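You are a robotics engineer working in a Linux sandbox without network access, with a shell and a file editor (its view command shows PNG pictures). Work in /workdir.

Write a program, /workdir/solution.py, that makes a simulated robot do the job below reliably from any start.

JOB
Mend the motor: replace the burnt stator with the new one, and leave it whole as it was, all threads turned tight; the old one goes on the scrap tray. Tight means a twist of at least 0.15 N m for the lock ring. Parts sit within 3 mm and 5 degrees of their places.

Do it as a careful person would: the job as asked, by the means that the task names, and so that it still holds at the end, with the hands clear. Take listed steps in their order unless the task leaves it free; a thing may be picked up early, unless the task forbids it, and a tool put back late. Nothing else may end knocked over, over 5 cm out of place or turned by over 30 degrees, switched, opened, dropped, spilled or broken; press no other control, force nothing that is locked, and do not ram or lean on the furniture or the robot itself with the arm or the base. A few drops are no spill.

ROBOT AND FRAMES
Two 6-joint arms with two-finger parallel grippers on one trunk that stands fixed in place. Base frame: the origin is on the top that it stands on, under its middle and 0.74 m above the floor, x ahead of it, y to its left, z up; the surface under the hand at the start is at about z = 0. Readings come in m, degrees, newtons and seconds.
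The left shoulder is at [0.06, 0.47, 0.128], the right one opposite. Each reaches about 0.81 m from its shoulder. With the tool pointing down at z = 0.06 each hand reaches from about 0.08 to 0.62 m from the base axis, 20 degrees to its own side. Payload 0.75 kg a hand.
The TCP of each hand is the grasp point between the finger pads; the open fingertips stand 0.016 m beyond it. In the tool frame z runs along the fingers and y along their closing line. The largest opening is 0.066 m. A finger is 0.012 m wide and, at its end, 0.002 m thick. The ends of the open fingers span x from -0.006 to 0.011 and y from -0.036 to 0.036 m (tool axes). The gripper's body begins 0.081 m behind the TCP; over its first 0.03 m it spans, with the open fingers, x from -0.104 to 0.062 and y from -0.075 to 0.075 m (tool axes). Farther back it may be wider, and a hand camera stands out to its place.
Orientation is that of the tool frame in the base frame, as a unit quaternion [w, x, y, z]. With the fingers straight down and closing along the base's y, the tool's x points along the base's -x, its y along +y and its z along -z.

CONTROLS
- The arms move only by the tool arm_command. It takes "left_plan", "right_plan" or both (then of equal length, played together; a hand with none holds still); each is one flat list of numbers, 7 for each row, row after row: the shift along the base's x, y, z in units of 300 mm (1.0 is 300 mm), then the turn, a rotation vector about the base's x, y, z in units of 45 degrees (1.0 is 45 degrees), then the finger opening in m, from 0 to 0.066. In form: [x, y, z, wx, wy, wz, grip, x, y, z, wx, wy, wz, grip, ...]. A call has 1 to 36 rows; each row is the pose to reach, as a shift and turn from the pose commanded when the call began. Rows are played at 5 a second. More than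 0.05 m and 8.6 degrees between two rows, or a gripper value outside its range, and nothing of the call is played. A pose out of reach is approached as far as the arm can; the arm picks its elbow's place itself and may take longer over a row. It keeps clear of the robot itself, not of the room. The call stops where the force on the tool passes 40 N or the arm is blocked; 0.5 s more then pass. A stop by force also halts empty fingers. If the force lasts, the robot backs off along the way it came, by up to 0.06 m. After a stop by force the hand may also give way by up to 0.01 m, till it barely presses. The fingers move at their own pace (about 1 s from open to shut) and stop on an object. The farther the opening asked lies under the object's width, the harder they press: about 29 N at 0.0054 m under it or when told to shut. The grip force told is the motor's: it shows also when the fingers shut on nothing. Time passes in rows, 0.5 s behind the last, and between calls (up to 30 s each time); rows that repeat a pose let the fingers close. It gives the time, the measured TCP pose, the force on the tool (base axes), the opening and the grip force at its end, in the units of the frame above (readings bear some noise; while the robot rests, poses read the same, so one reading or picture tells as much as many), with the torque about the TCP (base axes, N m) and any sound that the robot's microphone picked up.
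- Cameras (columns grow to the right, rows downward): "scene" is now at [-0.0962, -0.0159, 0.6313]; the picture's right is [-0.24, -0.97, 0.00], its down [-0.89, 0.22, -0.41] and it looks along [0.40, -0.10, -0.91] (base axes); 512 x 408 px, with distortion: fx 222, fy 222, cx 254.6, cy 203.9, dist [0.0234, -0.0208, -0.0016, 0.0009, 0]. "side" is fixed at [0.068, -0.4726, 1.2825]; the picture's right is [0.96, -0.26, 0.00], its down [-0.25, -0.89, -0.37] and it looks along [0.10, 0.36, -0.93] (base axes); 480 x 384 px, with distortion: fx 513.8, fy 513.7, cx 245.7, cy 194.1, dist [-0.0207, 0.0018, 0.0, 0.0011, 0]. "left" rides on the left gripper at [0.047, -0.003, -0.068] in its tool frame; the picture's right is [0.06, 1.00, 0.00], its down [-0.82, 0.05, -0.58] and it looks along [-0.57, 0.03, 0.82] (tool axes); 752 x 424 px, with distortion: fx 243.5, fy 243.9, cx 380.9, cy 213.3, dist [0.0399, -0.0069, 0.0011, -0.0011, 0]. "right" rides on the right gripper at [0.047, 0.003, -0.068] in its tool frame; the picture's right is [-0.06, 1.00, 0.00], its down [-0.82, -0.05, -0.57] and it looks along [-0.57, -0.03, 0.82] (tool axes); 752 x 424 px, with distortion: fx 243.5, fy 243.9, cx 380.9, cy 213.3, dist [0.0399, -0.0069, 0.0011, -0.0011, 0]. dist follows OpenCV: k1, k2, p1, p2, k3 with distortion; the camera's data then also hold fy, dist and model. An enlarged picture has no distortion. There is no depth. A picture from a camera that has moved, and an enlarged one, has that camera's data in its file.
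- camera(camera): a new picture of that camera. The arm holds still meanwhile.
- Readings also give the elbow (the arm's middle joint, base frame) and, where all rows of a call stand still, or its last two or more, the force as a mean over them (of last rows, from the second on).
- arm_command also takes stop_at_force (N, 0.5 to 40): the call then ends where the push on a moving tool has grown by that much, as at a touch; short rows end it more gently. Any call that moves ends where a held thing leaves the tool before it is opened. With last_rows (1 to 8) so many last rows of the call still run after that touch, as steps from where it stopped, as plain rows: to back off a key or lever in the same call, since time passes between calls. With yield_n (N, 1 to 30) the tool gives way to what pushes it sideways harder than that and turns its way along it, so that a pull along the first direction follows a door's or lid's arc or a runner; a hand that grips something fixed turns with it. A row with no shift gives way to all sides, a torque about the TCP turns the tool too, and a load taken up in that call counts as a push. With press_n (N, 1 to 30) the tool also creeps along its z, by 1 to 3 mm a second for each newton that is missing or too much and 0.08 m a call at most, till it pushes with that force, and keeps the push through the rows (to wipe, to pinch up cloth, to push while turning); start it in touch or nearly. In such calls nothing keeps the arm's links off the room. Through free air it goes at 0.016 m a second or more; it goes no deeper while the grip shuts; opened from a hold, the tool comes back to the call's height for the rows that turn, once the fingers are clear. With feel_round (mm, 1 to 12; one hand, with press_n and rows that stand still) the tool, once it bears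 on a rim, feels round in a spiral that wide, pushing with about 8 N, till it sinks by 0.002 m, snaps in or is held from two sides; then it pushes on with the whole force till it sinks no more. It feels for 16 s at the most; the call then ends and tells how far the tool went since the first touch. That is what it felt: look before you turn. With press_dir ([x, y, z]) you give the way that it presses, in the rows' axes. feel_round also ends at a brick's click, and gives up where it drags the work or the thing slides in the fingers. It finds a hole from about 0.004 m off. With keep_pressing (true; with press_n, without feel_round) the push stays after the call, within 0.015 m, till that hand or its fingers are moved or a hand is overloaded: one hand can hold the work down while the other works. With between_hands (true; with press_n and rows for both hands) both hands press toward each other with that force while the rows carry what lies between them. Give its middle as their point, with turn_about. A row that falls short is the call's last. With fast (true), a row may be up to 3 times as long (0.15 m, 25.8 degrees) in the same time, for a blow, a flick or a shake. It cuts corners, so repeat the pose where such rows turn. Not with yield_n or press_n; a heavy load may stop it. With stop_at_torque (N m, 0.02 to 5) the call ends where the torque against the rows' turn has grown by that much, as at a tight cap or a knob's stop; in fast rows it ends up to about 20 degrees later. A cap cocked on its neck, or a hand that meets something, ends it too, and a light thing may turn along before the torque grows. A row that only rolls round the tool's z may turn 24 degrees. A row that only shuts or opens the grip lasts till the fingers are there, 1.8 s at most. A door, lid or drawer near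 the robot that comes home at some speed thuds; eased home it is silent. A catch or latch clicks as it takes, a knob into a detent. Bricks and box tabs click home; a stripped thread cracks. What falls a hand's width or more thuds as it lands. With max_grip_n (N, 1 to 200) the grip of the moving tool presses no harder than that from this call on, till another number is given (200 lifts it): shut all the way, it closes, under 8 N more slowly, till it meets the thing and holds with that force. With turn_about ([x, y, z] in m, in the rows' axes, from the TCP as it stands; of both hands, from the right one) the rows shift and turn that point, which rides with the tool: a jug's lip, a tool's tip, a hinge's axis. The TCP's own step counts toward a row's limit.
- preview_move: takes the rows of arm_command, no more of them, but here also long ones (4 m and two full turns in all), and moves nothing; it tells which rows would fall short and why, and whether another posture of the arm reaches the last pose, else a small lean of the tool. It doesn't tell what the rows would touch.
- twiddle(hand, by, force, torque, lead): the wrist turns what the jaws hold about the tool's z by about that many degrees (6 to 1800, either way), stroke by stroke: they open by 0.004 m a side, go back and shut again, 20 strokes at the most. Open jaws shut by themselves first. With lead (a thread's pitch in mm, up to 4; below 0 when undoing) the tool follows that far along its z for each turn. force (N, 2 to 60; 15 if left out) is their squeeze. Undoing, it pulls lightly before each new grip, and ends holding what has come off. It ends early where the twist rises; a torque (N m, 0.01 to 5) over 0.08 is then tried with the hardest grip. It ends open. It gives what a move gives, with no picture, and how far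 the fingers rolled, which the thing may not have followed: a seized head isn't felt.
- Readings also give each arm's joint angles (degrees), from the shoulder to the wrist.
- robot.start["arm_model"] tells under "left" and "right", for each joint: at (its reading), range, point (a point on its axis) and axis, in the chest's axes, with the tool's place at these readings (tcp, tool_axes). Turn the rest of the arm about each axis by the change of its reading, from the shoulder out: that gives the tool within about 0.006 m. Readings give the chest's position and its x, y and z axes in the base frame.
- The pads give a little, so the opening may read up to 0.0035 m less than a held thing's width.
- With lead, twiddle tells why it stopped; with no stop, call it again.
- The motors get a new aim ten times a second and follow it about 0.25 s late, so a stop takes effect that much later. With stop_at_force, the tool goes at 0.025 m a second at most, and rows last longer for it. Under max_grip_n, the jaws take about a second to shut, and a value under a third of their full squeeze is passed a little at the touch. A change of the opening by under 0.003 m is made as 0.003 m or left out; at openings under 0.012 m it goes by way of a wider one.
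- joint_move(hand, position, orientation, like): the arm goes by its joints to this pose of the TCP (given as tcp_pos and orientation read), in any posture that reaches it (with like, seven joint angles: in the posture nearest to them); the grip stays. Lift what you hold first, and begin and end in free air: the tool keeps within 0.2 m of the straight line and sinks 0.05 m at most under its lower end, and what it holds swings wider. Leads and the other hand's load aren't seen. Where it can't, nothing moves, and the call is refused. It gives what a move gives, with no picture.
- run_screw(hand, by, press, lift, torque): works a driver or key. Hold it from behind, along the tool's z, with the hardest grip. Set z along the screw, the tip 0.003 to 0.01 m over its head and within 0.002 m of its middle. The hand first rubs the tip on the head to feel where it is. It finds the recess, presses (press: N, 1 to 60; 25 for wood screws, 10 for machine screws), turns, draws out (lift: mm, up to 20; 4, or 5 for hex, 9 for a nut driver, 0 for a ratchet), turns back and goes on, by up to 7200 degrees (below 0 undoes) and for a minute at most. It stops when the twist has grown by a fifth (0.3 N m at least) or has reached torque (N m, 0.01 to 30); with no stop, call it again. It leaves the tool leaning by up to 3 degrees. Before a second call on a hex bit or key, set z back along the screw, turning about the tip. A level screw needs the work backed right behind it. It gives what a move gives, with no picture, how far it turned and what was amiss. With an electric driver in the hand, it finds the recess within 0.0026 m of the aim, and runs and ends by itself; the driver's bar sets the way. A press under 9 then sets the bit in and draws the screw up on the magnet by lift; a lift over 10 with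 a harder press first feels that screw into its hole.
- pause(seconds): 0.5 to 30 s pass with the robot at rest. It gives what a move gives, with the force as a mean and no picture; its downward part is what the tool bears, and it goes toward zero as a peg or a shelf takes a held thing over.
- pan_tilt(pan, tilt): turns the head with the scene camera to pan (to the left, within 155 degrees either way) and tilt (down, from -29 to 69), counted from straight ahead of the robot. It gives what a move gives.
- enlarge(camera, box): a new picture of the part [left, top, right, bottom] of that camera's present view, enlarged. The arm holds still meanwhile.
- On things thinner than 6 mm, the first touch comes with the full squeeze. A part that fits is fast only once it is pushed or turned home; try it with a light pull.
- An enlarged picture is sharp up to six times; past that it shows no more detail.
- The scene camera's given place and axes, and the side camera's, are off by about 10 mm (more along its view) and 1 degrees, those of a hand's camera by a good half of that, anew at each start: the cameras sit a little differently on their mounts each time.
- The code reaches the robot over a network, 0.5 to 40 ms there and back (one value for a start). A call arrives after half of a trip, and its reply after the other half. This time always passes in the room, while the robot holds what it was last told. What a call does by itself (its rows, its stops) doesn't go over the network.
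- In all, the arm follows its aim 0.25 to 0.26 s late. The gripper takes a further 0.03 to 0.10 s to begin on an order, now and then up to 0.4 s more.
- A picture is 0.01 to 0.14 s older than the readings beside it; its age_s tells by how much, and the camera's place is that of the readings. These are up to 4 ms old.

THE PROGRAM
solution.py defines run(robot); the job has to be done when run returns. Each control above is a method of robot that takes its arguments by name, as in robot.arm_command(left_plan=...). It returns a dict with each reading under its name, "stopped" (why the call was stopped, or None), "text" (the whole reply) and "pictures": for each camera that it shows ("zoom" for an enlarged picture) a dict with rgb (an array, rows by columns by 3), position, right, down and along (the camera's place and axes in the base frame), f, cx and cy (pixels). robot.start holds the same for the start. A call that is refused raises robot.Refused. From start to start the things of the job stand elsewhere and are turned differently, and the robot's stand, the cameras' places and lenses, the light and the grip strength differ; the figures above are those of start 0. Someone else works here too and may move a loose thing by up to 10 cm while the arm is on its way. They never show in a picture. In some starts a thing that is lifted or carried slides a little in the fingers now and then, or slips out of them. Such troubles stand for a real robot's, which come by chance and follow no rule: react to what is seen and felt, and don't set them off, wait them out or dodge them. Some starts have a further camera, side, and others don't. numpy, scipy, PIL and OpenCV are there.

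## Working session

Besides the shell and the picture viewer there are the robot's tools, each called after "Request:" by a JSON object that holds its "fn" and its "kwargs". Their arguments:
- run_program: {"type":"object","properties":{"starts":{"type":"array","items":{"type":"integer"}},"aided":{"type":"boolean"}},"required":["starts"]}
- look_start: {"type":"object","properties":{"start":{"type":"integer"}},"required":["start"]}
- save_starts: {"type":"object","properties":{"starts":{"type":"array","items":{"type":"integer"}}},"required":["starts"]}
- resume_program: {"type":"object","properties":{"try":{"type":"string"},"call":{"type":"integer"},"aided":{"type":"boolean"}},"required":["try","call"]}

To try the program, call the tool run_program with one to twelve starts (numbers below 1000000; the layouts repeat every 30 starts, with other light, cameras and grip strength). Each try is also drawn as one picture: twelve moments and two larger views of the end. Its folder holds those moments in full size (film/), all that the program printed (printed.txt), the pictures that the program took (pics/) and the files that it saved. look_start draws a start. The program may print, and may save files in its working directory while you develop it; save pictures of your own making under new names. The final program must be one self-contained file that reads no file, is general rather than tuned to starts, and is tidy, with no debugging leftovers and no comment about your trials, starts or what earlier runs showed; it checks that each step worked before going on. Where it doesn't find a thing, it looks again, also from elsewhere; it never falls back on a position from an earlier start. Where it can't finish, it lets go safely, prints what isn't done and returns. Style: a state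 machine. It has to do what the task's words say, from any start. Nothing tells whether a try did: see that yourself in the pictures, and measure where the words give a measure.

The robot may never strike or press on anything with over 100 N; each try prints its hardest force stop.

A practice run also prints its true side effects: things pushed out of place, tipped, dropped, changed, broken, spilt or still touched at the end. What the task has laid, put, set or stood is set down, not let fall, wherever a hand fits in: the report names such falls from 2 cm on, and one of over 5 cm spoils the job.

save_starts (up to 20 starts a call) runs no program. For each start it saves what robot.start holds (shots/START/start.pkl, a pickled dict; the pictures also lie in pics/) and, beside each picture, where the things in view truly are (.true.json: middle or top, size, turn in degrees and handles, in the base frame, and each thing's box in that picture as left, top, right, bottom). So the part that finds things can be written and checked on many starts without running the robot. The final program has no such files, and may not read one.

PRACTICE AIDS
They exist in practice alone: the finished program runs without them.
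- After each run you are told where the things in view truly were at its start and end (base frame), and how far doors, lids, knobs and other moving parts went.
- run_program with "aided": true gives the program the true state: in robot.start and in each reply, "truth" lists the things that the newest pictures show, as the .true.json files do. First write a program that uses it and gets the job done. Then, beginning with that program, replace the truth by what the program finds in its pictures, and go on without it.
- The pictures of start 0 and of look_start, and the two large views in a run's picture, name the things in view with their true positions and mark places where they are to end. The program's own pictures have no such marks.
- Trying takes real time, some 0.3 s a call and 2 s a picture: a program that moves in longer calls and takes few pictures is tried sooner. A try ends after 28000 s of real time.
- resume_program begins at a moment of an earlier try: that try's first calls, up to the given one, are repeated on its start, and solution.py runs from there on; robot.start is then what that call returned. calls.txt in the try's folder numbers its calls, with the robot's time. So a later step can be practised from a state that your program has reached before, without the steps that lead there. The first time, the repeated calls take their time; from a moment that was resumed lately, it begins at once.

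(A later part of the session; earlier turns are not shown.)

Request:
{"fn": "run_program", "kwargs": {"starts": [12012,12013,12014,12015,12016,12017,12018,12019,12020,12021,12022,12023]}}

```text
start 12012: the program ran to its end; ended at 718 s after 592 calls; force stops 0; side effects: none; picture: runs/080_start12012/film.png
truly, at the start (base frame, m): thrust stand middle [0.196, 0.067, 0.043], turned -110.0 degrees; new stator middle [0.247, 0.282, 0.012], turned -76.0 degrees; propeller rotor middle [0.196, 0.067, 0.087], turned -110.0 degrees; wire guard middle [0.196, 0.067, 0.085], turned -110.0 degrees; scrap tray top [0.212, -0.177, 0.004], turned -86.0 degrees; motor leaflet middle [0.466, 0.085, 0.133], turned -91.0 degrees; spares tray middle [0.247, 0.282, 0.007], turned -76.0 degrees; scrap tray middle [0.212, -0.177, 0.014], turned -86.0 degrees
truly, at the end (base frame, m): thrust stand middle [0.196, 0.068, 0.043], turned -109.0 degrees; new stator middle [0.196, 0.069, 0.069], turned -79.0 degrees; lock ring middle [0.196, 0.068, 0.08], turned 64.0 degrees; propeller rotor middle [0.196, 0.068, 0.087], turned -110.0 degrees; wire guard middle [0.196, 0.068, 0.085], turned -109.0 degrees; burnt stator middle [0.213, -0.18, 0.012], turned -135.0 degrees; scrap tray top [0.212, -0.177, 0.004], turned -86.0 degrees; spares tray middle [0.247, 0.282, 0.007], turned -76.0 degrees; scrap tray middle [0.212, -0.177, 0.014], turned -86.0 degrees; motor leaflet middle [0.466, 0.085, 0.133], turned -91.0 degrees

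start 12013: the program ran to its end; ended at 787 s after 637 calls; force stops 0; side effects: none; picture: runs/080_start12013/film.png
truly, at the start (base frame, m): thrust stand middle [0.306, -0.054, 0.043], turned -102.0 degrees; new stator middle [0.343, 0.178, 0.012], turned -109.0 degrees; lock ring middle [0.306, -0.054, 0.08], turned -102.0 degrees; propeller rotor middle [0.306, -0.054, 0.087], turned -102.0 degrees; wire guard middle [0.306, -0.054, 0.085], turned -102.0 degrees; burnt stator middle [0.306, -0.054, 0.069], turned -102.0 degrees; scrap tray top [0.288, -0.309, 0.004], turned -73.0 degrees; spares tray middle [0.343, 0.178, 0.007], turned -109.0 degrees; motor leaflet middle [0.558, -0.03, 0.133], turned -87.0 degrees; scrap tray middle [0.288, -0.309, 0.014], turned -73.0 degrees
truly, at the end (base frame, m): thrust stand middle [0.306, -0.054, 0.043], turned -102.0 degrees; new stator middle [0.306, -0.054, 0.069], turned -132.0 degrees; lock ring middle [0.306, -0.054, 0.08], turned 88.0 degrees; propeller rotor middle [0.306, -0.054, 0.087], turned -101.0 degrees; wire guard middle [0.306, -0.054, 0.085], turned -102.0 degrees; burnt stator middle [0.288, -0.31, 0.012], turned -135.0 degrees; scrap tray top [0.288, -0.309, 0.004], turned -73.0 degrees; scrap tray middle [0.288, -0.309, 0.014], turned -73.0 degrees; spares tray middle [0.343, 0.178, 0.007], turned -109.0 degrees

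start 12014: the program ran to its end; ended at 867 s after 678 calls; force stops 0; side effects: none; picture: runs/080_start12014/film.png
truly, at the start (base frame, m): thrust stand middle [0.263, 0.073, 0.043], turned -122.0 degrees; new stator middle [0.337, 0.332, 0.012], turned -109.0 degrees; lock ring middle [0.263, 0.073, 0.08], turned -122.0 degrees; propeller rotor middle [0.263, 0.073, 0.087], turned -122.0 degrees; wire guard middle [0.263, 0.073, 0.085], turned -122.0 degrees; scrap tray top [0.38, -0.225, 0.004], turned -102.0 degrees; scrap tray middle [0.38, -0.225, 0.014], turned -102.0 degrees; spares tray middle [0.337, 0.332, 0.007], turned -109.0 degrees; motor leaflet middle [0.542, 0.094, 0.133], turned -95.0 degrees
truly, at the end (base frame, m): thrust stand middle [0.263, 0.073, 0.043], turned -122.0 degrees; new stator middle [0.263, 0.073, 0.069], turned -76.0 degrees; lock ring middle [0.263, 0.073, 0.08], turned -128.0 degrees; propeller rotor middle [0.263, 0.073, 0.087], turned -121.0 degrees; wire guard middle [0.263, 0.073, 0.085], turned -122.0 degrees; burnt stator middle [0.38, -0.226, 0.012], turned -150.0 degrees; scrap tray top [0.381, -0.225, 0.004], turned -102.0 degrees; spares tray middle [0.337, 0.332, 0.007], turned -109.0 degrees; scrap tray middle [0.381, -0.225, 0.014], turned -102.0 degrees
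Trying to push the rotor on: the rotor isn't seen where it was expected.

start 12015: the program ran to its end; ended at 751 s after 603 calls; force stops 0; side effects: none; picture: runs/080_start12015/film.png
truly, at the start (base frame, m): thrust stand middle [0.25, -0.041, 0.043], turned -58.0 degrees; new stator middle [0.306, 0.225, 0.012], turned -104.0 degrees; lock ring middle [0.25, -0.041, 0.08], turned -58.0 degrees; propeller rotor middle [0.25, -0.041, 0.087], turned -58.0 degrees; wire guard middle [0.25, -0.041, 0.085], turned -58.0 degrees; burnt stator middle [0.25, -0.041, 0.069], turned -58.0 degrees; scrap tray top [0.262, -0.338, 0.004], turned -119.0 degrees; scrap tray middle [0.262, -0.338, 0.014], turned -119.0 degrees; spares tray middle [0.306, 0.225, 0.007], turned -104.0 degrees; motor leaflet middle [0.549, -0.009, 0.133], turned -86.0 degrees
truly, at the end (base frame, m): thrust stand middle [0.25, -0.041, 0.043], turned -58.0 degrees; new stator middle [0.249, -0.041, 0.069], turned -59.0 degrees; lock ring middle [0.25, -0.041, 0.08], turned -105.0 degrees; propeller rotor middle [0.25, -0.041, 0.087], turned -58.0 degrees; wire guard middle [0.25, -0.041, 0.085], turned -58.0 degrees; burnt stator middle [0.264, -0.338, 0.012], turned -75.0 degrees; scrap tray top [0.262, -0.338, 0.004], turned -119.0 degrees; scrap tray middle [0.262, -0.338, 0.014], turned -119.0 degrees; spares tray middle [0.306, 0.225, 0.007], turned -104.0 degrees

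start 12016: the program ran to its end; ended at 796 s after 632 calls; force stops 0; side effects: none; picture: runs/080_start12016/film.png
truly, at the start (base frame, m): thrust stand middle [0.202, 0.023, 0.043], turned -115.0 degrees; new stator middle [0.24, 0.258, 0.012], turned -98.0 degrees; propeller rotor middle [0.202, 0.023, 0.087], turned -115.0 degrees; wire guard middle [0.202, 0.023, 0.085], turned -115.0 degrees; scrap tray top [0.168, -0.249, 0.004], turned -122.0 degrees; motor leaflet middle [0.464, 0.005, 0.133], turned -88.0 degrees; spares tray middle [0.24, 0.258, 0.007], turned -98.0 degrees; scrap tray middle [0.168, -0.249, 0.014], turned -122.0 degrees
truly, at the end (base frame, m): thrust stand middle [0.202, 0.023, 0.043], turned -115.0 degrees; new stator middle [0.202, 0.023, 0.069], turned -114.0 degrees; lock ring middle [0.202, 0.023, 0.08], turned -131.0 degrees; propeller rotor middle [0.202, 0.023, 0.087], turned -114.0 degrees; wire guard middle [0.202, 0.023, 0.085], turned -115.0 degrees; burnt stator middle [0.171, -0.247, 0.012], turned -73.0 degrees; scrap tray top [0.168, -0.249, 0.004], turned -122.0 degrees; spares tray middle [0.24, 0.258, 0.007], turned -98.0 degrees; scrap tray middle [0.168, -0.249, 0.014], turned -122.0 degrees

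start 12017: the program ran to its end; ended at 715 s after 589 calls; force stops 0; side effects: none; picture: runs/080_start12017/film.png
truly, at the start (base frame, m): thrust stand middle [0.29, -0.036, 0.043], turned -142.0 degrees; new stator middle [0.33, 0.23, 0.012], turned -110.0 degrees; lock ring middle [0.29, -0.036, 0.08], turned -142.0 degrees; propeller rotor middle [0.29, -0.036, 0.087], turned -142.0 degrees; wire guard middle [0.29, -0.036, 0.085], turned -142.0 degrees; burnt stator middle [0.29, -0.036, 0.069], turned -142.0 degrees; scrap tray top [0.443, -0.311, 0.004], turned -106.0 degrees; spares tray middle [0.33, 0.23, 0.007], turned -110.0 degrees; motor leaflet middle [0.564, 0.057, 0.133], turned -89.0 degrees; scrap tray middle [0.443, -0.311, 0.014], turned -106.0 degrees
truly, at the end (base frame, m): thrust stand middle [0.29, -0.036, 0.043], turned -142.0 degrees; new stator middle [0.29, -0.035, 0.069], turned -82.0 degrees; lock ring middle [0.29, -0.036, 0.08], turned -151.0 degrees; propeller rotor middle [0.29, -0.036, 0.087], turned -141.0 degrees; wire guard middle [0.29, -0.036, 0.085], turned -142.0 degrees; burnt stator middle [0.442, -0.311, 0.012], turned 166.0 degrees; scrap tray top [0.443, -0.311, 0.004], turned -106.0 degrees; scrap tray middle [0.443, -0.311, 0.014], turned -106.0 degrees; spares tray middle [0.33, 0.23, 0.007], turned -110.0 degrees

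start 12018: the program ran to its end; ended at 746 s after 595 calls; force stops 0; side effects: none; picture: runs/080_start12018/film.png
truly, at the start (base frame, m): thrust stand middle [0.26, 0.052, 0.043], turned -42.0 degrees; new stator middle [0.34, 0.321, 0.012], turned -115.0 degrees; lock ring middle [0.26, 0.052, 0.08], turned -42.0 degrees; propeller rotor middle [0.26, 0.052, 0.087], turned -42.0 degrees; wire guard middle [0.26, 0.052, 0.085], turned -42.0 degrees; scrap tray top [0.358, -0.233, 0.004], turned -105.0 degrees; spares tray middle [0.34, 0.321, 0.007], turned -115.0 degrees; scrap tray middle [0.358, -0.233, 0.014], turned -105.0 degrees; motor leaflet middle [0.585, 0.072, 0.133], turned -81.0 degrees
truly, at the end (base frame, m): thrust stand middle [0.26, 0.052, 0.043], turned -42.0 degrees; new stator middle [0.26, 0.052, 0.069], turned -163.0 degrees; lock ring middle [0.26, 0.052, 0.08], turned -74.0 degrees; propeller rotor middle [0.26, 0.052, 0.087], turned -42.0 degrees; wire guard middle [0.26, 0.052, 0.085], turned -42.0 degrees; burnt stator middle [0.364, -0.237, 0.012], turned -90.0 degrees; scrap tray top [0.358, -0.233, 0.004], turned -105.0 degrees; spares tray middle [0.34, 0.321, 0.007], turned -115.0 degrees; scrap tray middle [0.358, -0.233, 0.014], turned -105.0 degrees

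start 12019: the program ran to its end; ended at 731 s after 591 calls; force stops 0; side effects: none; picture: runs/080_start12019/film.png
truly, at the start (base frame, m): thrust stand middle [0.227, -0.067, 0.043], turned -73.0 degrees; new stator middle [0.285, 0.229, 0.012], turned -95.0 degrees; lock ring middle [0.227, -0.067, 0.08], turned -73.0 degrees; propeller rotor middle [0.227, -0.067, 0.087], turned -73.0 degrees; wire guard middle [0.227, -0.067, 0.085], turned -73.0 degrees; burnt stator middle [0.227, -0.067, 0.069], turned -73.0 degrees; scrap tray top [0.292, -0.324, 0.004], turned -94.0 degrees; scrap tray middle [0.292, -0.324, 0.014], turned -94.0 degrees; motor leaflet middle [0.503, -0.084, 0.133], turned -96.0 degrees; spares tray middle [0.285, 0.229, 0.007], turned -95.0 degrees
truly, at the end (base frame, m): thrust stand middle [0.227, -0.067, 0.043], turned -73.0 degrees; new stator middle [0.226, -0.067, 0.069], turned -74.0 degrees; lock ring middle [0.227, -0.067, 0.08], turned 39.0 degrees; propeller rotor middle [0.227, -0.067, 0.087], turned -74.0 degrees; wire guard middle [0.227, -0.067, 0.085], turned -74.0 degrees; burnt stator middle [0.294, -0.325, 0.012], turned -60.0 degrees; scrap tray top [0.292, -0.324, 0.004], turned -94.0 degrees; scrap tray middle [0.292, -0.324, 0.014], turned -94.0 degrees; spares tray middle [0.285, 0.229, 0.007], turned -95.0 degrees; motor leaflet middle [0.503, -0.084, 0.133], turned -96.0 degrees

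start 12020: the program ran to its end; ended at 840 s after 704 calls; force stops 0; side effects: none; picture: runs/080_start12020/film.png
truly, at the start (base frame, m): thrust stand middle [0.232, -0.051, 0.043], turned -125.0 degrees; new stator middle [0.263, 0.238, 0.012], turned -117.0 degrees; propeller rotor middle [0.232, -0.051, 0.087], turned -125.0 degrees; wire guard middle [0.232, -0.051, 0.085], turned -125.0 degrees; scrap tray top [0.301, -0.309, 0.004], turned -70.0 degrees; motor leaflet middle [0.497, -0.124, 0.133], turned -91.0 degrees; scrap tray middle [0.301, -0.309, 0.014], turned -70.0 degrees; spares tray middle [0.263, 0.238, 0.007], turned -117.0 degrees
truly, at the end (base frame, m): thrust stand middle [0.232, -0.051, 0.043], turned -125.0 degrees; new stator middle [0.232, -0.051, 0.069], turned -156.0 degrees; lock ring middle [0.232, -0.051, 0.08], turned 61.0 degrees; propeller rotor middle [0.232, -0.051, 0.087], turned -125.0 degrees; wire guard middle [0.232, -0.051, 0.085], turned -125.0 degrees; burnt stator middle [0.3, -0.307, 0.012], turned -84.0 degrees; scrap tray top [0.301, -0.308, 0.004], turned -70.0 degrees; scrap tray middle [0.301, -0.308, 0.014], turned -70.0 degrees; spares tray middle [0.263, 0.238, 0.007], turned -117.0 degrees; motor leaflet middle [0.497, -0.124, 0.133], turned -91.0 degrees

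start 12021: the program ran to its end; ended at 801 s after 663 calls; force stops 0; side effects: none; picture: runs/080_start12021/film.png
truly, at the start (base frame, m): thrust stand middle [0.213, -0.042, 0.043], turned -77.0 degrees; new stator middle [0.177, 0.199, 0.012], turned -111.0 degrees; propeller rotor middle [0.213, -0.042, 0.087], turned -77.0 degrees; wire guard middle [0.213, -0.042, 0.085], turned -77.0 degrees; scrap tray top [0.267, -0.258, 0.004], turned -76.0 degrees; motor leaflet middle [0.463, -0.049, 0.133], turned -93.0 degrees; scrap tray middle [0.267, -0.258, 0.014], turned -76.0 degrees; spares tray middle [0.177, 0.199, 0.007], turned -111.0 degrees
truly, at the end (base frame, m): thrust stand middle [0.213, -0.042, 0.043], turned -77.0 degrees; new stator middle [0.213, -0.043, 0.069], turned -106.0 degrees; lock ring middle [0.213, -0.042, 0.08], turned -138.0 degrees; propeller rotor middle [0.213, -0.042, 0.087], turned -77.0 degrees; wire guard middle [0.213, -0.042, 0.085], turned -77.0 degrees; burnt stator middle [0.271, -0.258, 0.012], turned -59.0 degrees; scrap tray top [0.267, -0.258, 0.004], turned -76.0 degrees; scrap tray middle [0.267, -0.258, 0.014], turned -76.0 degrees; spares tray middle [0.177, 0.199, 0.007], turned -111.0 degrees

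start 12022: the program ran to its end; ended at 814 s after 659 calls; force stops 0; side effects: none; picture: runs/080_start12022/film.png
truly, at the start (base frame, m): thrust stand middle [0.295, 0.033, 0.043], turned -124.0 degrees; new stator middle [0.324, 0.279, 0.012], turned -115.0 degrees; lock ring middle [0.295, 0.033, 0.08], turned -124.0 degrees; propeller rotor middle [0.295, 0.033, 0.087], turned -124.0 degrees; wire guard middle [0.295, 0.033, 0.085], turned -124.0 degrees; burnt stator middle [0.295, 0.033, 0.069], turned -124.0 degrees; scrap tray top [0.369, -0.23, 0.004], turned -91.0 degrees; scrap tray middle [0.369, -0.23, 0.014], turned -91.0 degrees; spares tray middle [0.324, 0.279, 0.007], turned -115.0 degrees; motor leaflet middle [0.578, 0.147, 0.133], turned -97.0 degrees
truly, at the end (base frame, m): thrust stand middle [0.295, 0.033, 0.043], turned -124.0 degrees; new stator middle [0.295, 0.033, 0.069], turned -154.0 degrees; lock ring middle [0.295, 0.033, 0.08], turned 8.0 degrees; propeller rotor middle [0.295, 0.033, 0.087], turned -124.0 degrees; wire guard middle [0.295, 0.033, 0.085], turned -124.0 degrees; burnt stator middle [0.37, -0.233, 0.012], turned -149.0 degrees; scrap tray top [0.369, -0.23, 0.004], turned -91.0 degrees; spares tray middle [0.324, 0.279, 0.007], turned -115.0 degrees; scrap tray middle [0.369, -0.23, 0.014], turned -91.0 degrees; motor leaflet middle [0.578, 0.147, 0.133], turned -97.0 degrees
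Trying to put the lock ring on: the lock ring isn't seen where it was expected.

start 12023: the program ran to its end; ended at 758 s after 619 calls; force stops 0; side effects: none; picture: runs/080_start12023/film.png
truly, at the start (base frame, m): thrust stand middle [0.256, 0.056, 0.043], turned -81.0 degrees; new stator middle [0.319, 0.291, 0.012], turned -97.0 degrees; lock ring middle [0.256, 0.056, 0.08], turned -81.0 degrees; propeller rotor middle [0.256, 0.056, 0.087], turned -81.0 degrees; wire guard middle [0.256, 0.056, 0.085], turned -81.0 degrees; burnt stator middle [0.256, 0.056, 0.069], turned -81.0 degrees; scrap tray top [0.321, -0.223, 0.004], turned -110.0 degrees; motor leaflet middle [0.558, -0.068, 0.133], turned -81.0 degrees; spares tray middle [0.319, 0.291, 0.007], turned -97.0 degrees; scrap tray middle [0.321, -0.223, 0.014], turned -110.0 degrees
truly, at the end (base frame, m): thrust stand middle [0.256, 0.056, 0.043], turned -81.0 degrees; new stator middle [0.256, 0.057, 0.069], turned -81.0 degrees; lock ring middle [0.256, 0.056, 0.08], turned 85.0 degrees; propeller rotor middle [0.256, 0.056, 0.087], turned -82.0 degrees; wire guard middle [0.256, 0.056, 0.085], turned 9.0 degrees; burnt stator middle [0.322, -0.22, 0.012], turned -121.0 degrees; scrap tray top [0.321, -0.223, 0.004], turned -110.0 degrees; spares tray middle [0.319, 0.291, 0.007], turned -97.0 degrees; scrap tray middle [0.321, -0.223, 0.014], turned -110.0 degrees
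Trying to take the guard off: the left arm was stopped: stopped in row 5 (left hand): the held thing left the tool; the commanded pose is now the measured one.
```

View /workdir/runs/080_start12023/film.png

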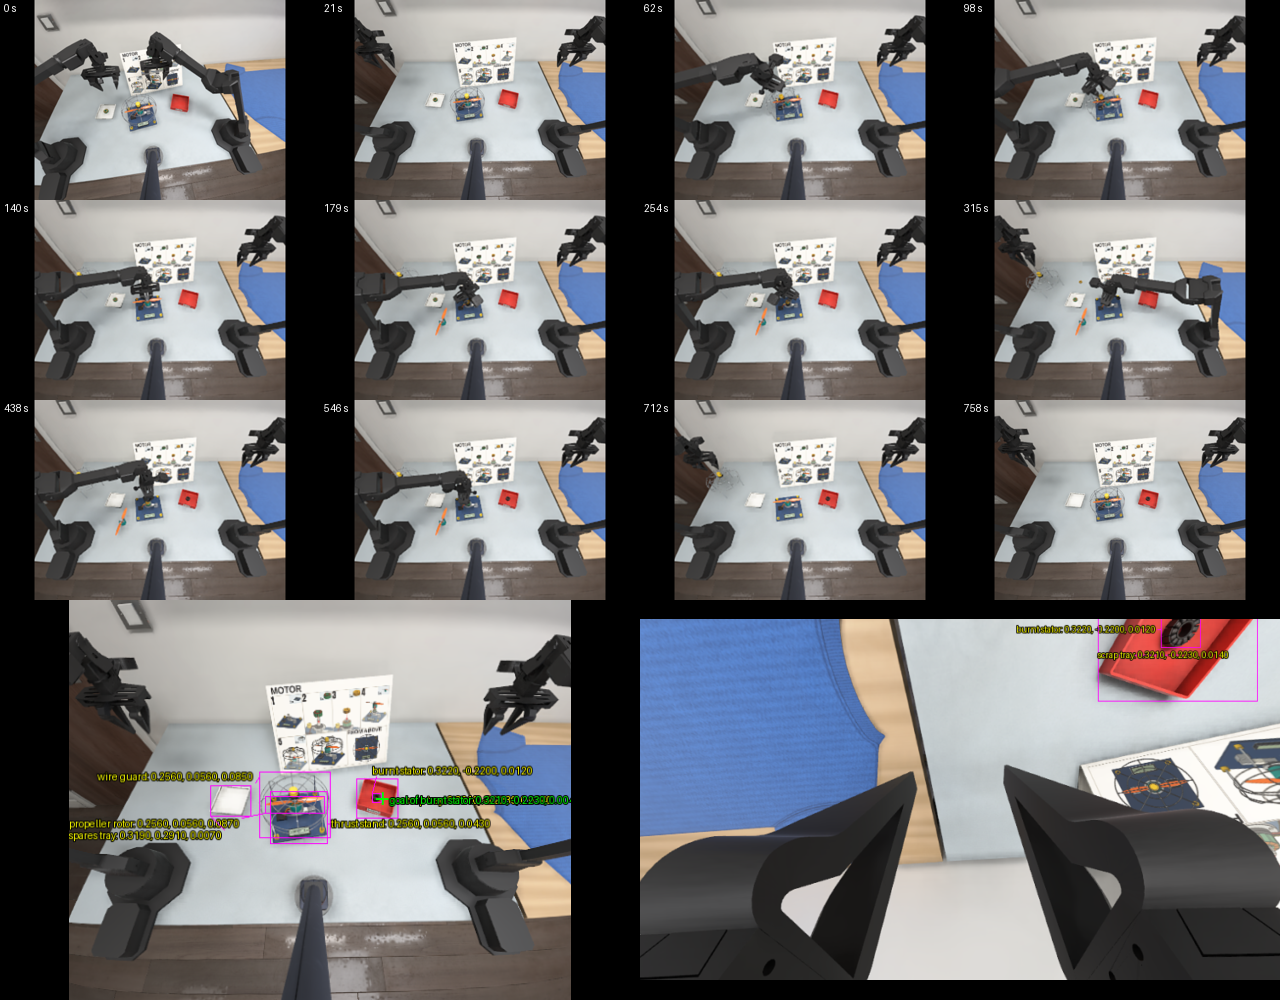

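```bash
cd /workdir && cat src/h_room.py; ls runs/080_start12023 runs/080_start12023/film; cat t_show.py
```

```text
# ---------------------------------------------------------------- room to move

# Solids are upright cylinders, given as rows (x, y, radius, low, high).
MARGIN = 0.03
SPARE = 0.014       # by how much the fingers open wider than a part
TRUNK = np.array([(0.0, 0.0, 0.055, 0.0, 0.02), (0.0, 0.0, 0.04, 0.0, 0.7)])
TABLE = np.array([(0.0, 0.0, 2.0, -0.1, 0.0)])


def placed(bulk, T):
    solids = np.array(bulk, float)
    foot = apply(T, solids[:, [0, 1, 3]])
    return np.c_[foot[:, :2], solids[:, 2], foot[:, 2], foot[:, 2] + solids[:, 4] - solids[:, 3]]


def hand_bulk(opening):
    """The fingers, the body, the camera and the wrist, in the tool's frame."""
    fingers = [(x, side * (opening / 2 + 0.001 + min(0.45 * back, 0.025)), TIP[2] - back)
               for back in (0, 0.012, 0.025, 0.04, 0.06, 0.08) for side in (-1, 1)
               for x in (0.006 + 0.19 * back, -0.001 - 0.36 * back)]
    body = [(x, y, -0.081) for x in np.linspace(-0.104, 0.062, 7) for y in np.linspace(-0.075, 0.075, 7)]
    camera = [(x, y, -0.055) for x in (0.03, 0.07) for y in (-0.022, 0.022)]
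    wrist = [(x, y, z) for x in (-0.04, 0.04) for y in (-0.04, 0.04) for z in (-0.14, -0.2)]
    return np.array([(x, y, 0.002, z, z + 0.05) for x, y, z in fingers + body + camera + wrist])


def gaps(movers, solids):
    """For each mover and solid: the gap sideways, and how far the mover is above and below the solid."""
    a, b = movers[:, None], solids[None]
    return (np.hypot(a[..., 0] - b[..., 0], a[..., 1] - b[..., 1]) - a[..., 2] - b[..., 2],
            a[..., 3] - b[..., 4], b[..., 3] - a[..., 4])


def clearance(movers, solids):
    return float(np.max(gaps(movers, solids), 0).min(initial=1.0))


def rise(movers, solids, berth=MARGIN):
    """By how much movers have to be raised to pass over the solids that they don't give a berth."""
    beside, above, _ = gaps(movers, solids)
    return float(np.where(beside < berth, MARGIN - above, 0).max(initial=0.0))


def nearby(solids, place, distance):
    return solids[np.hypot(*(solids[:, :2] - place[:2]).T) - solids[:, 2] < distance]


def upright(T):
    return shift(*T[:3, 3]) @ turn(EZ, heading(T[:3, 0]))


def levelled(T):
    """The pose of a lying part, rolled about its axis till its x axis is level."""
    across = unit(np.cross(EZ, T[:3, 2]))
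    return frame(np.column_stack([across, np.cross(T[:3, 2], across), T[:3, 2]]), T[:3, 3])


def alike(a, b):
    """Whether two poses of the tool put the fingers in about the same places."""
    return (np.linalg.norm(apply(a, TIP) - apply(b, TIP)) < 0.012
            and abs(a[:3, 1] @ b[:3, 1]) > 0.94 and a[:3, 2] @ b[:3, 2] > 0.96)


class Room:
    """Where things are believed to be, and the choices of grasps, places and ways that follow from it."""

    def __init__(self, shoulders):
        self.stand, self.scrap, self.spares, self.leaflet = Stand(), ScrapTray(), SparesTray(), Leaflet()
        self.guard, self.rotor, self.ring, self.old, self.new = Guard(), Rotor(), Ring(), OldStator(), NewStator()
        self.parts = [self.guard, self.rotor, self.ring, self.old, self.new]
        self.bases = np.array([(x, y, 0.1, 0, 0.17) for x, y, _ in shoulders])
        self.table = np.zeros((0, 3))       # the outline of the free table
        self.shunned = []                   # places where putting something by has failed

    def things(self, *without):
        return [thing for thing in [self.stand, self.scrap, self.spares, self.leaflet, *self.parts]
                if thing.pose is not None and thing not in without]

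    def walls(self):
        """What is too high to pass over: the robot's trunk, and the wall right behind the leaflet."""
        back = 0.6 if self.leaflet.pose is None else self.leaflet.place[0] + 0.2
        return np.vstack([TRUNK, (back + 10, 0, 10, 0, 2)])

    def groups(self, *without, robot=True):
        return [placed(thing.bulk, thing.pose) for thing in self.things(*without)] + [self.walls(), self.bases] * robot

    def obstacles(self, *without, robot=True):
        return np.concatenate([np.zeros((0, 5))] + self.groups(*without, robot=robot))

    def seat(self, part, turns=0):
        return self.stand.pose @ shift(0, 0, part.seat) @ turn(EZ, part.home_yaw + turns * part.repeat)

    def on_stand(self, part):
        if part.pose is None:
            return False
        off, highest = part.place - self.stand.place, part.entry + (0.003 if part.cocked else -0.002)
        return np.hypot(*off[:2]) < 0.006 and part.seat - 0.008 < off[2] < highest

    def centre(self, part):
        """Notes that a part is on the stand's axis, where it can't be lower than its seat."""
        part.pose[:3, 3] = (*self.stand.place[:2], max(part.place[2], part.seat))

    def move_stand(self, pose):
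        """Notes a new pose of the stand, and of all that is on it."""
        for part in list(filter(self.on_stand, self.parts)):
            part.pose = pose @ inv(self.stand.pose) @ part.pose
        self.stand.pose = pose

    def strain(self, arm, part, tool, groups, width=0.0):
        """How awkward it is to work on a part with the tool at a pose: little reach or room, much roll or lean."""
        hand = placed(hand_bulk(max(width, part.width) + SPARE), tool)
        reach = min(arm.reach(tool), arm.reach(raised(tool, part.lift)))
        room = [clearance(hand, nearby(solids, tool[:3, 3], 0.2)) for solids in groups]
        return (np.exp(-np.maximum([reach] + room, -0.1) / 0.01).sum() + 0.03 * (arm.roll(tool) / 90) ** 2
                + np.interp(lean(tool @ DOWN), (0, 38, 180), (0, 0.038, 20)) + 10 * tool[2, 1] ** 2 * (not part.lies))

    def best_seat(self, arm, part, hold):
        """The strain of the best turn at which to mount a part that is held so, and the part's pose then."""
        groups = self.groups(self.stand, *self.parts)
        seats = [self.seat(part, turns) for turns in range(360 // part.repeat)]
        return best((self.strain(arm, part, seat @ inv(hold), groups) + 0.02 * (turns > 0), seat)
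                    for turns, seat in enumerate(seats))

    def best_drop(self, arm, part, hold):
        """The strain of the best turn at which to lay a part that is held so on the scrap tray, and its pose then."""
        groups = self.groups(part)
        poses = [shift(*self.scrap.place + self.scrap.floor * EZ) @ turn(EZ, yaw) for yaw in range(0, 360, 15)]
        return best((self.strain(arm, part, pose @ inv(hold), groups), pose) for pose in poses)

    def best_grasp(self, arm, part, then=None):
        """The strain of the best grasp for a part where it is, and that grasp; then: what is to be done with it."""
        groups = self.groups(part)
        if self.on_stand(part):
            groups = self.groups(self.stand, *filter(self.on_stand, self.parts))
        later = {way: then(arm, part, part.hold(way.side, way.tilt))[0] if then else 0.0 for way in part.grasps()}
        if part.cocked or not self.on_stand(part):
            detours = {way: min(later.values()) + (4 if way.width > part.width else 1) for way in part.makeshifts()}
            later = detours if part.lies else detours | later
        return best((self.strain(arm, part, way.tool(part.pose), groups, way.width) + cost
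                     + 5 * any(alike(way.tool(part.pose), tool) for tool in part.missed), way)
                    for way, cost in later.items())

    def best_arm(self, arms, part, then=None):
        """The arm that takes a part with more ease and then does something with it, or else puts it by."""
        def strain(arm):
            cost, way = self.best_grasp(arm, part, then)
            return cost if then else cost + self.parking(arm, part, part.hold(way.side, way.tilt))[0]

        return min(arms, key=strain)

    def reserved(self, *without):
        """The room that a hand will need over the trays and over the parts that are put by."""
        spots = [(self.scrap.place, 0.01)] + [(part.place, part.grip) for part in self.parts
                                              if part not in without and not self.on_stand(part)]
        return np.array([solid for (x, y, _), height in spots
                         for solid in ((x, y, 0.045, 0, 0.3), (x, y, 0.105, height + 0.09, 0.3))])

    def parking(self, arm, part, hold, stance=np.eye(4)):
        """The strain of putting by a part that is held so at the roomiest place on the table, and its pose then."""
        solids, kept, hand = self.obstacles(part), self.reserved(part), hand_bulk(part.width + SPARE)
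        footprint = max(np.hypot(x, y) + radius for x, y, radius, low, _ in part.bulk if low == 0)
        side, slanted, choices = yaw_of(stance @ inv(hold)), lean(DOWN @ hold) > SLANT, []
        regrasps = part.lying_grasps() if lean(stance) > 50 else [part.grasp(other) for other in part.sides]
        least, widest = (-0.008, 150) if slanted else (0.002, 90)

        def leeway(tool):
            reach = min(arm.reach(tool), arm.reach(raised(tool, 0.05)))
            return min(clearance(placed(hand, tool), near), reach + 0.015)

        for way in -np.sign(arm.chain.shoulder[1]) * np.arange(-24, 76, 3):
            for radius in np.arange(0.24, 0.52, 0.02):
                place = arm.chain.shoulder * (1, 1, 0) + radius * toward(way)
                near = nearby(solids, place, 0.2)
                edge = cv2.pointPolygonTest(self.table[:, :2].astype(np.float32), place[:2].tolist(), True) - footprint
                if min(edge, clearance(placed(part.bulk[:1], shift(*place)), near)) < 0:
                    continue
                rolls = []
                for roll in range(-widest, widest + 1, 30):
                    pose = shift(*place) @ turn(EZ, way + roll - side) @ stance
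                    room = min(edge, clearance(placed(part.bulk, pose), np.concatenate([near, kept])),
                               leeway(pose @ inv(hold)))
                    if room > least and slanted:
                        room = min(room, max(leeway(other.tool(pose)) for other in regrasps))
                    if room > least:
                        rolls.append((2 * np.exp(-room / 0.015) + 0.0005 * abs(roll)
                                      + sum(np.linalg.norm(place - other) < 0.07 for other in self.shunned)
                                      + 0.2 * np.linalg.norm(place - self.stand.place), pose))
                choices += sorted(rolls, key=lambda choice: choice[0])[:1]
        distinct, start = [], raised(part.pose, 0.02) @ inv(hold)
        for cost, pose in sorted(choices, key=lambda choice: choice[0]):
            if len(distinct) < 8 and all(np.linalg.norm((pose - other)[:3, 3]) > 0.05 for _, other in distinct):
                distinct.append((cost + self.way(arm, start, raised(pose, MARGIN) @ inv(hold), part, hold)[0], pose))
        return best(distinct + [(np.inf, None)])

    def way(self, arm, start, goal, part, hold):
        """The strain and the poses of a way for the hand, and a part that it may hold, over and round everything.

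        A way that begins or ends close to the tall leaflet only has to lead away from it, not over it.
        """
        foot, hand = arm.chain.shoulder * (1, 1, 0), hand_bulk(part.width if part else OPEN)
        solids = np.concatenate([self.obstacles(part, self.leaflet, robot=False), self.bases, TABLE])
        sheet = self.obstacles(*self.things(self.leaflet), robot=False)

        def moving(T):
            return np.concatenate([placed(hand, T)] + ([placed(part.bulk, T @ hold)] if part else []))

        berths = [(clearance(moving(T), sheet) - 0.003, T[:3, 3]) for T in (start, goal)]
        shares = np.linspace(0, 1, len(arm.line(start, goal, 0.02)) + 1)
        ends = [T[:3, 3] - foot for T in (start, goal)]
        (first, way0), (last, way1) = ((np.hypot(*end[:2]), heading(end)) for end in ends)
        routes = [((0, 1), (first, last), (way0, way1))]
        if len(shares) > 8:
            routes += [((0, 0.25, 0.75, 1), (first, radius, radius, last),
                        (way0, way0 + cut * (way1 - way0), way1 - cut * (way1 - way0), way1))
                       for radius in np.arange(0.25, 0.47, 0.03) for cut in (0, 0.25)]
        plans, straight = [], arm.between(start, goal, shares)
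        for knots, radii, ways in routes:
            track = zip(straight, np.interp(shares, knots, radii), np.interp(shares, knots, ways))
            poses = [frame(T[:3, :3], foot + radius * toward(way) + T[2, 3] * EZ) for T, radius, way in track]
            heights, crowding = [], 0.0
            for T in poses:
                movers, place = moving(T), T[:3, 3]
                berth = min(MARGIN, *(gap + 0.15 * np.hypot(*(place - end)[:2]) for gap, end in berths))
                heights.append(place[2] + max(rise(movers, nearby(solids, place, 0.22)),
                                              rise(movers, nearby(sheet, place, 0.22), berth)))
                crowding = max(crowding, 0.02 - clearance(movers, self.walls()))
            heights = ndimage.maximum_filter1d(heights, 3)
            heights = np.minimum(np.maximum.accumulate(heights), np.maximum.accumulate(heights[::-1])[::-1])
            poses = [raised(T, height - T[2, 3]) for T, height in zip(poses, heights)]
            short = max(0.0, 0.005 - min(arm.reach(T) for T in poses))
            detour = np.abs(np.diff(radii)).sum()
            plans.append((heights.max() + heights.mean() + 0.2 * detour + 30 * (short + crowding), poses))
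        return best(plans)
runs/080_start12023:
calls.txt
film
film.png
pics
printed.txt
solution.py

runs/080_start12023/film:
00_0s.png
01_21s.png
02_62s.png
03_98s.png
04_140s.png
05_179s.png
06_254s.png
07_315s.png
08_438s.png
09_546s.png
10_712s.png
11_758s.png
from dv import *
import sys
run=sys.argv[1]; want=[int(a) for a in sys.argv[2:]]
fs=[f for f in sorted(glob.glob(run+'/pics/*.png'),key=lambda f:int(f.split('/')[-1].split('_')[0])) if '/000_' not in f]
cs=[(int(l.split()[0]),l.split()[1]) for l in open(run+'/calls.txt') if l[0].isdigit() and l.split()[3] in ('camera','enlarge')]
assert len(fs)==len(cs)
ims=[]
for (c,t),f in zip(cs,fs):
    if c in want:
        im=cv2.resize(cv2.imread(f),(500,282)); cv2.putText(im,f'{c} t={t} {f.split("/")[-1]}',(5,15),0,.5,(0,0,255),1); ims.append(im)
        d=json.load(open(f[:-4]+'.json')); print(c,f,d['position'])
ims+=[0*ims[0]]*(-len(ims)%3)
cv2.imwrite('v/a.png',np.vstack([np.hstack(ims[i:i+3]) for i in range(0,len(ims),3)]))
```

```bash
cd /workdir && cat > t_ends.py <<'EOF'
import sys,glob,cv2,numpy as np
runs=sorted(glob.glob(f'runs/{sys.argv[1]}_start*'))
ims=[]
for r in runs:
    fs=sorted(glob.glob(r+'/film/*.png'))
    pair=[cv2.imread(f) for f in (fs[1],fs[-1])]
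    h,w=pair[0].shape[:2]
    pair=[cv2.resize(p[int(.1*h):int(.7*h),int(.15*w):int(.85*w)],(300,205)) for p in pair]
    im=np.hstack(pair); cv2.putText(im,r.split('start')[1],(5,15),0,.5,(0,0,255),2); ims.append(im)
ims+=[0*ims[0]]*(-len(ims)%2)
cv2.imwrite('v/ends.png',np.vstack([np.hstack(ims[i:i+2]) for i in range(0,len(ims),2)]))
EOF
python3 t_ends.py 080; grep -n "left the tool" runs/080_start12023/calls.txt | head; sed -n 25,95p runs/080_start12023/calls.txt | cut -c1-150
```

```text
25 46.5 s arm_command
26 48.7 s arm_command
27 49.6 s arm_command
28 49.6 s camera
29 51.0 s arm_command
30 52.1 s arm_command
31 52.1 s camera
32 52.2 s enlarge
33 53.9 s arm_command
34 55.0 s arm_command
35 56.9 s arm_command
36 59.5 s arm_command
37 61.5 s arm_command
38 63.0 s pause
39 64.3 s arm_command
40 65.3 s arm_command
41 66.6 s arm_command
42 69.1 s arm_command
43 70.0 s arm_command
44 70.0 s camera
45 70.1 s enlarge
46 74.1 s arm_command
47 75.8 s arm_command
48 75.8 s camera
49 76.7 s enlarge
50 92.9 s arm_command
51 95.9 s arm_command
52 96.0 s camera
53 96.0 s enlarge
54 97.4 s arm_command
55 98.5 s arm_command
56 98.5 s camera
57 98.5 s enlarge
58 100.2 s arm_command
59 101.3 s arm_command
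60 104.0 s arm_command
61 110.2 s arm_command
62 110.2 s camera
63 110.2 s enlarge
64 111.6 s arm_command
65 112.3 s arm_command
66 113.1 s arm_command
67 113.8 s arm_command
68 114.5 s arm_command
69 115.2 s arm_command
70 115.9 s arm_command
71 116.7 s arm_command
72 117.8 s arm_command
73 118.9 s arm_command
74 120.6 s arm_command
75 120.6 s camera
76 120.6 s enlarge
77 125.0 s arm_command
78 126.0 s arm_command
79 131.9 s arm_command
80 131.9 s camera
81 133.7 s arm_command
82 135.0 s arm_command
83 135.0 s camera
84 135.1 s enlarge
85 136.3 s arm_command
86 137.4 s arm_command
87 138.5 s arm_command
88 139.8 s arm_command
89 142.0 s arm_command
90 144.4 s arm_command
91 149.3 s arm_command
92 150.2 s arm_command
93 150.2 s camera
94 150.3 s enlarge
95 151.5 s arm_command
```

View /workdir/v/ends.png

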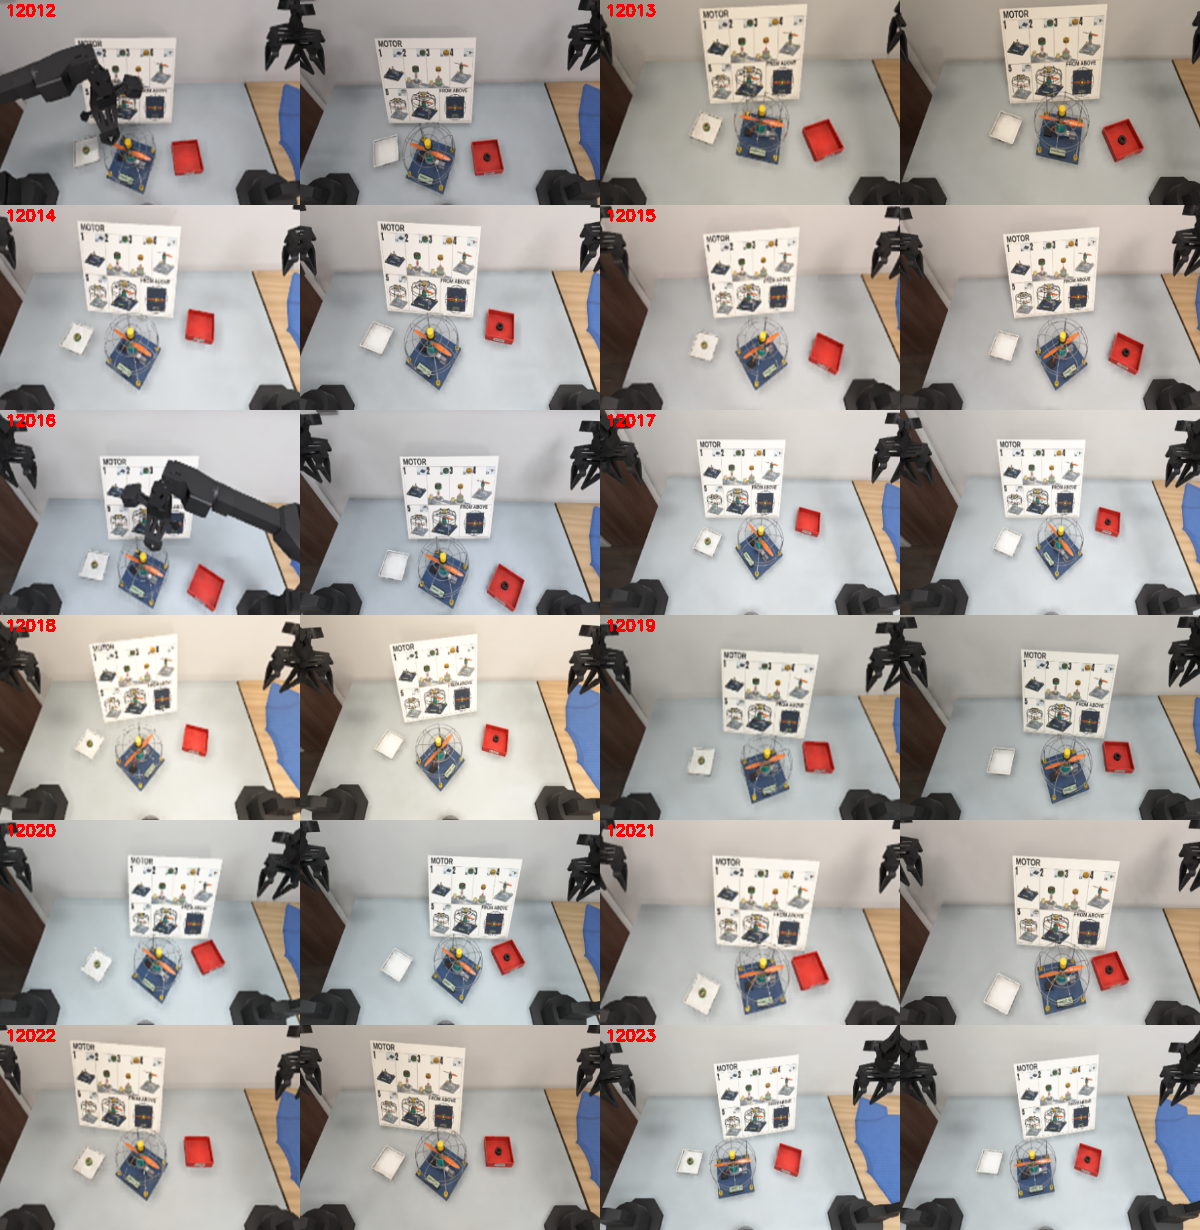

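```bash
cd /workdir && python3 t_show.py runs/080_start12023 31 44 45 48 49 52 53 56 62 >/dev/null; cp v/a.png v/b.png; grep -h "wire guard middle" -r runs/080_start12023/printed.txt | head -2; cat runs/080_start12023/printed.txt; tail -5 runs/080_start12023/calls.txt
```

```text
Trying to take the guard off: the left arm was stopped: stopped in row 5 (left hand): the held thing left the tool; the commanded pose is now the measured one.
615 751.5 s arm_command
616 751.5 s camera
617 751.5 s enlarge
618 752.7 s arm_command
619 757.9 s arm_command
```

View /workdir/v/b.png

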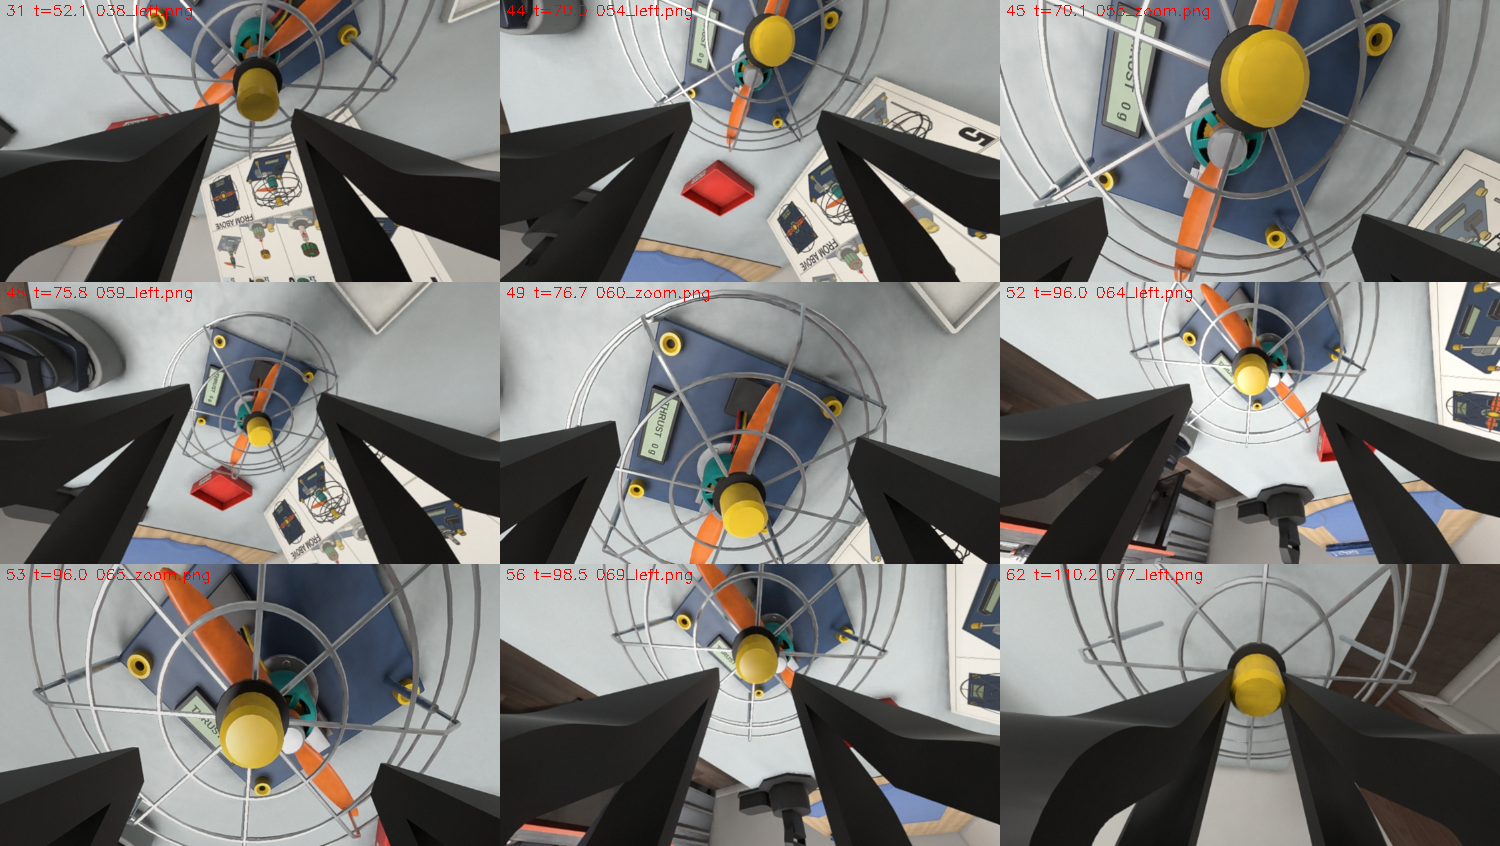

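```bash
cd /workdir && for s in 12014 12022; do echo $s; ls runs/080_start$s/film; grep -n "pause\|pan_tilt" runs/080_start$s/calls.txt; done
```

```text
12014
00_0s.png
01_35s.png
02_76s.png
03_113s.png
04_162s.png
05_230s.png
06_325s.png
07_449s.png
08_615s.png
09_647s.png
10_744s.png
11_867s.png
11:11 19.8 s pan_tilt
480:480 605.3 s pause
493:493 625.1 s pan_tilt
503:503 642.8 s pan_tilt
509:509 646.9 s pan_tilt
562:562 743.9 s pan_tilt
12022
00_0s.png
01_37s.png
02_63s.png
03_101s.png
04_130s.png
05_192s.png
06_247s.png
07_349s.png
08_435s.png
09_600s.png
10_702s.png
11_814s.png
11:11 21.3 s pan_tilt
278:278 399.2 s pause
```

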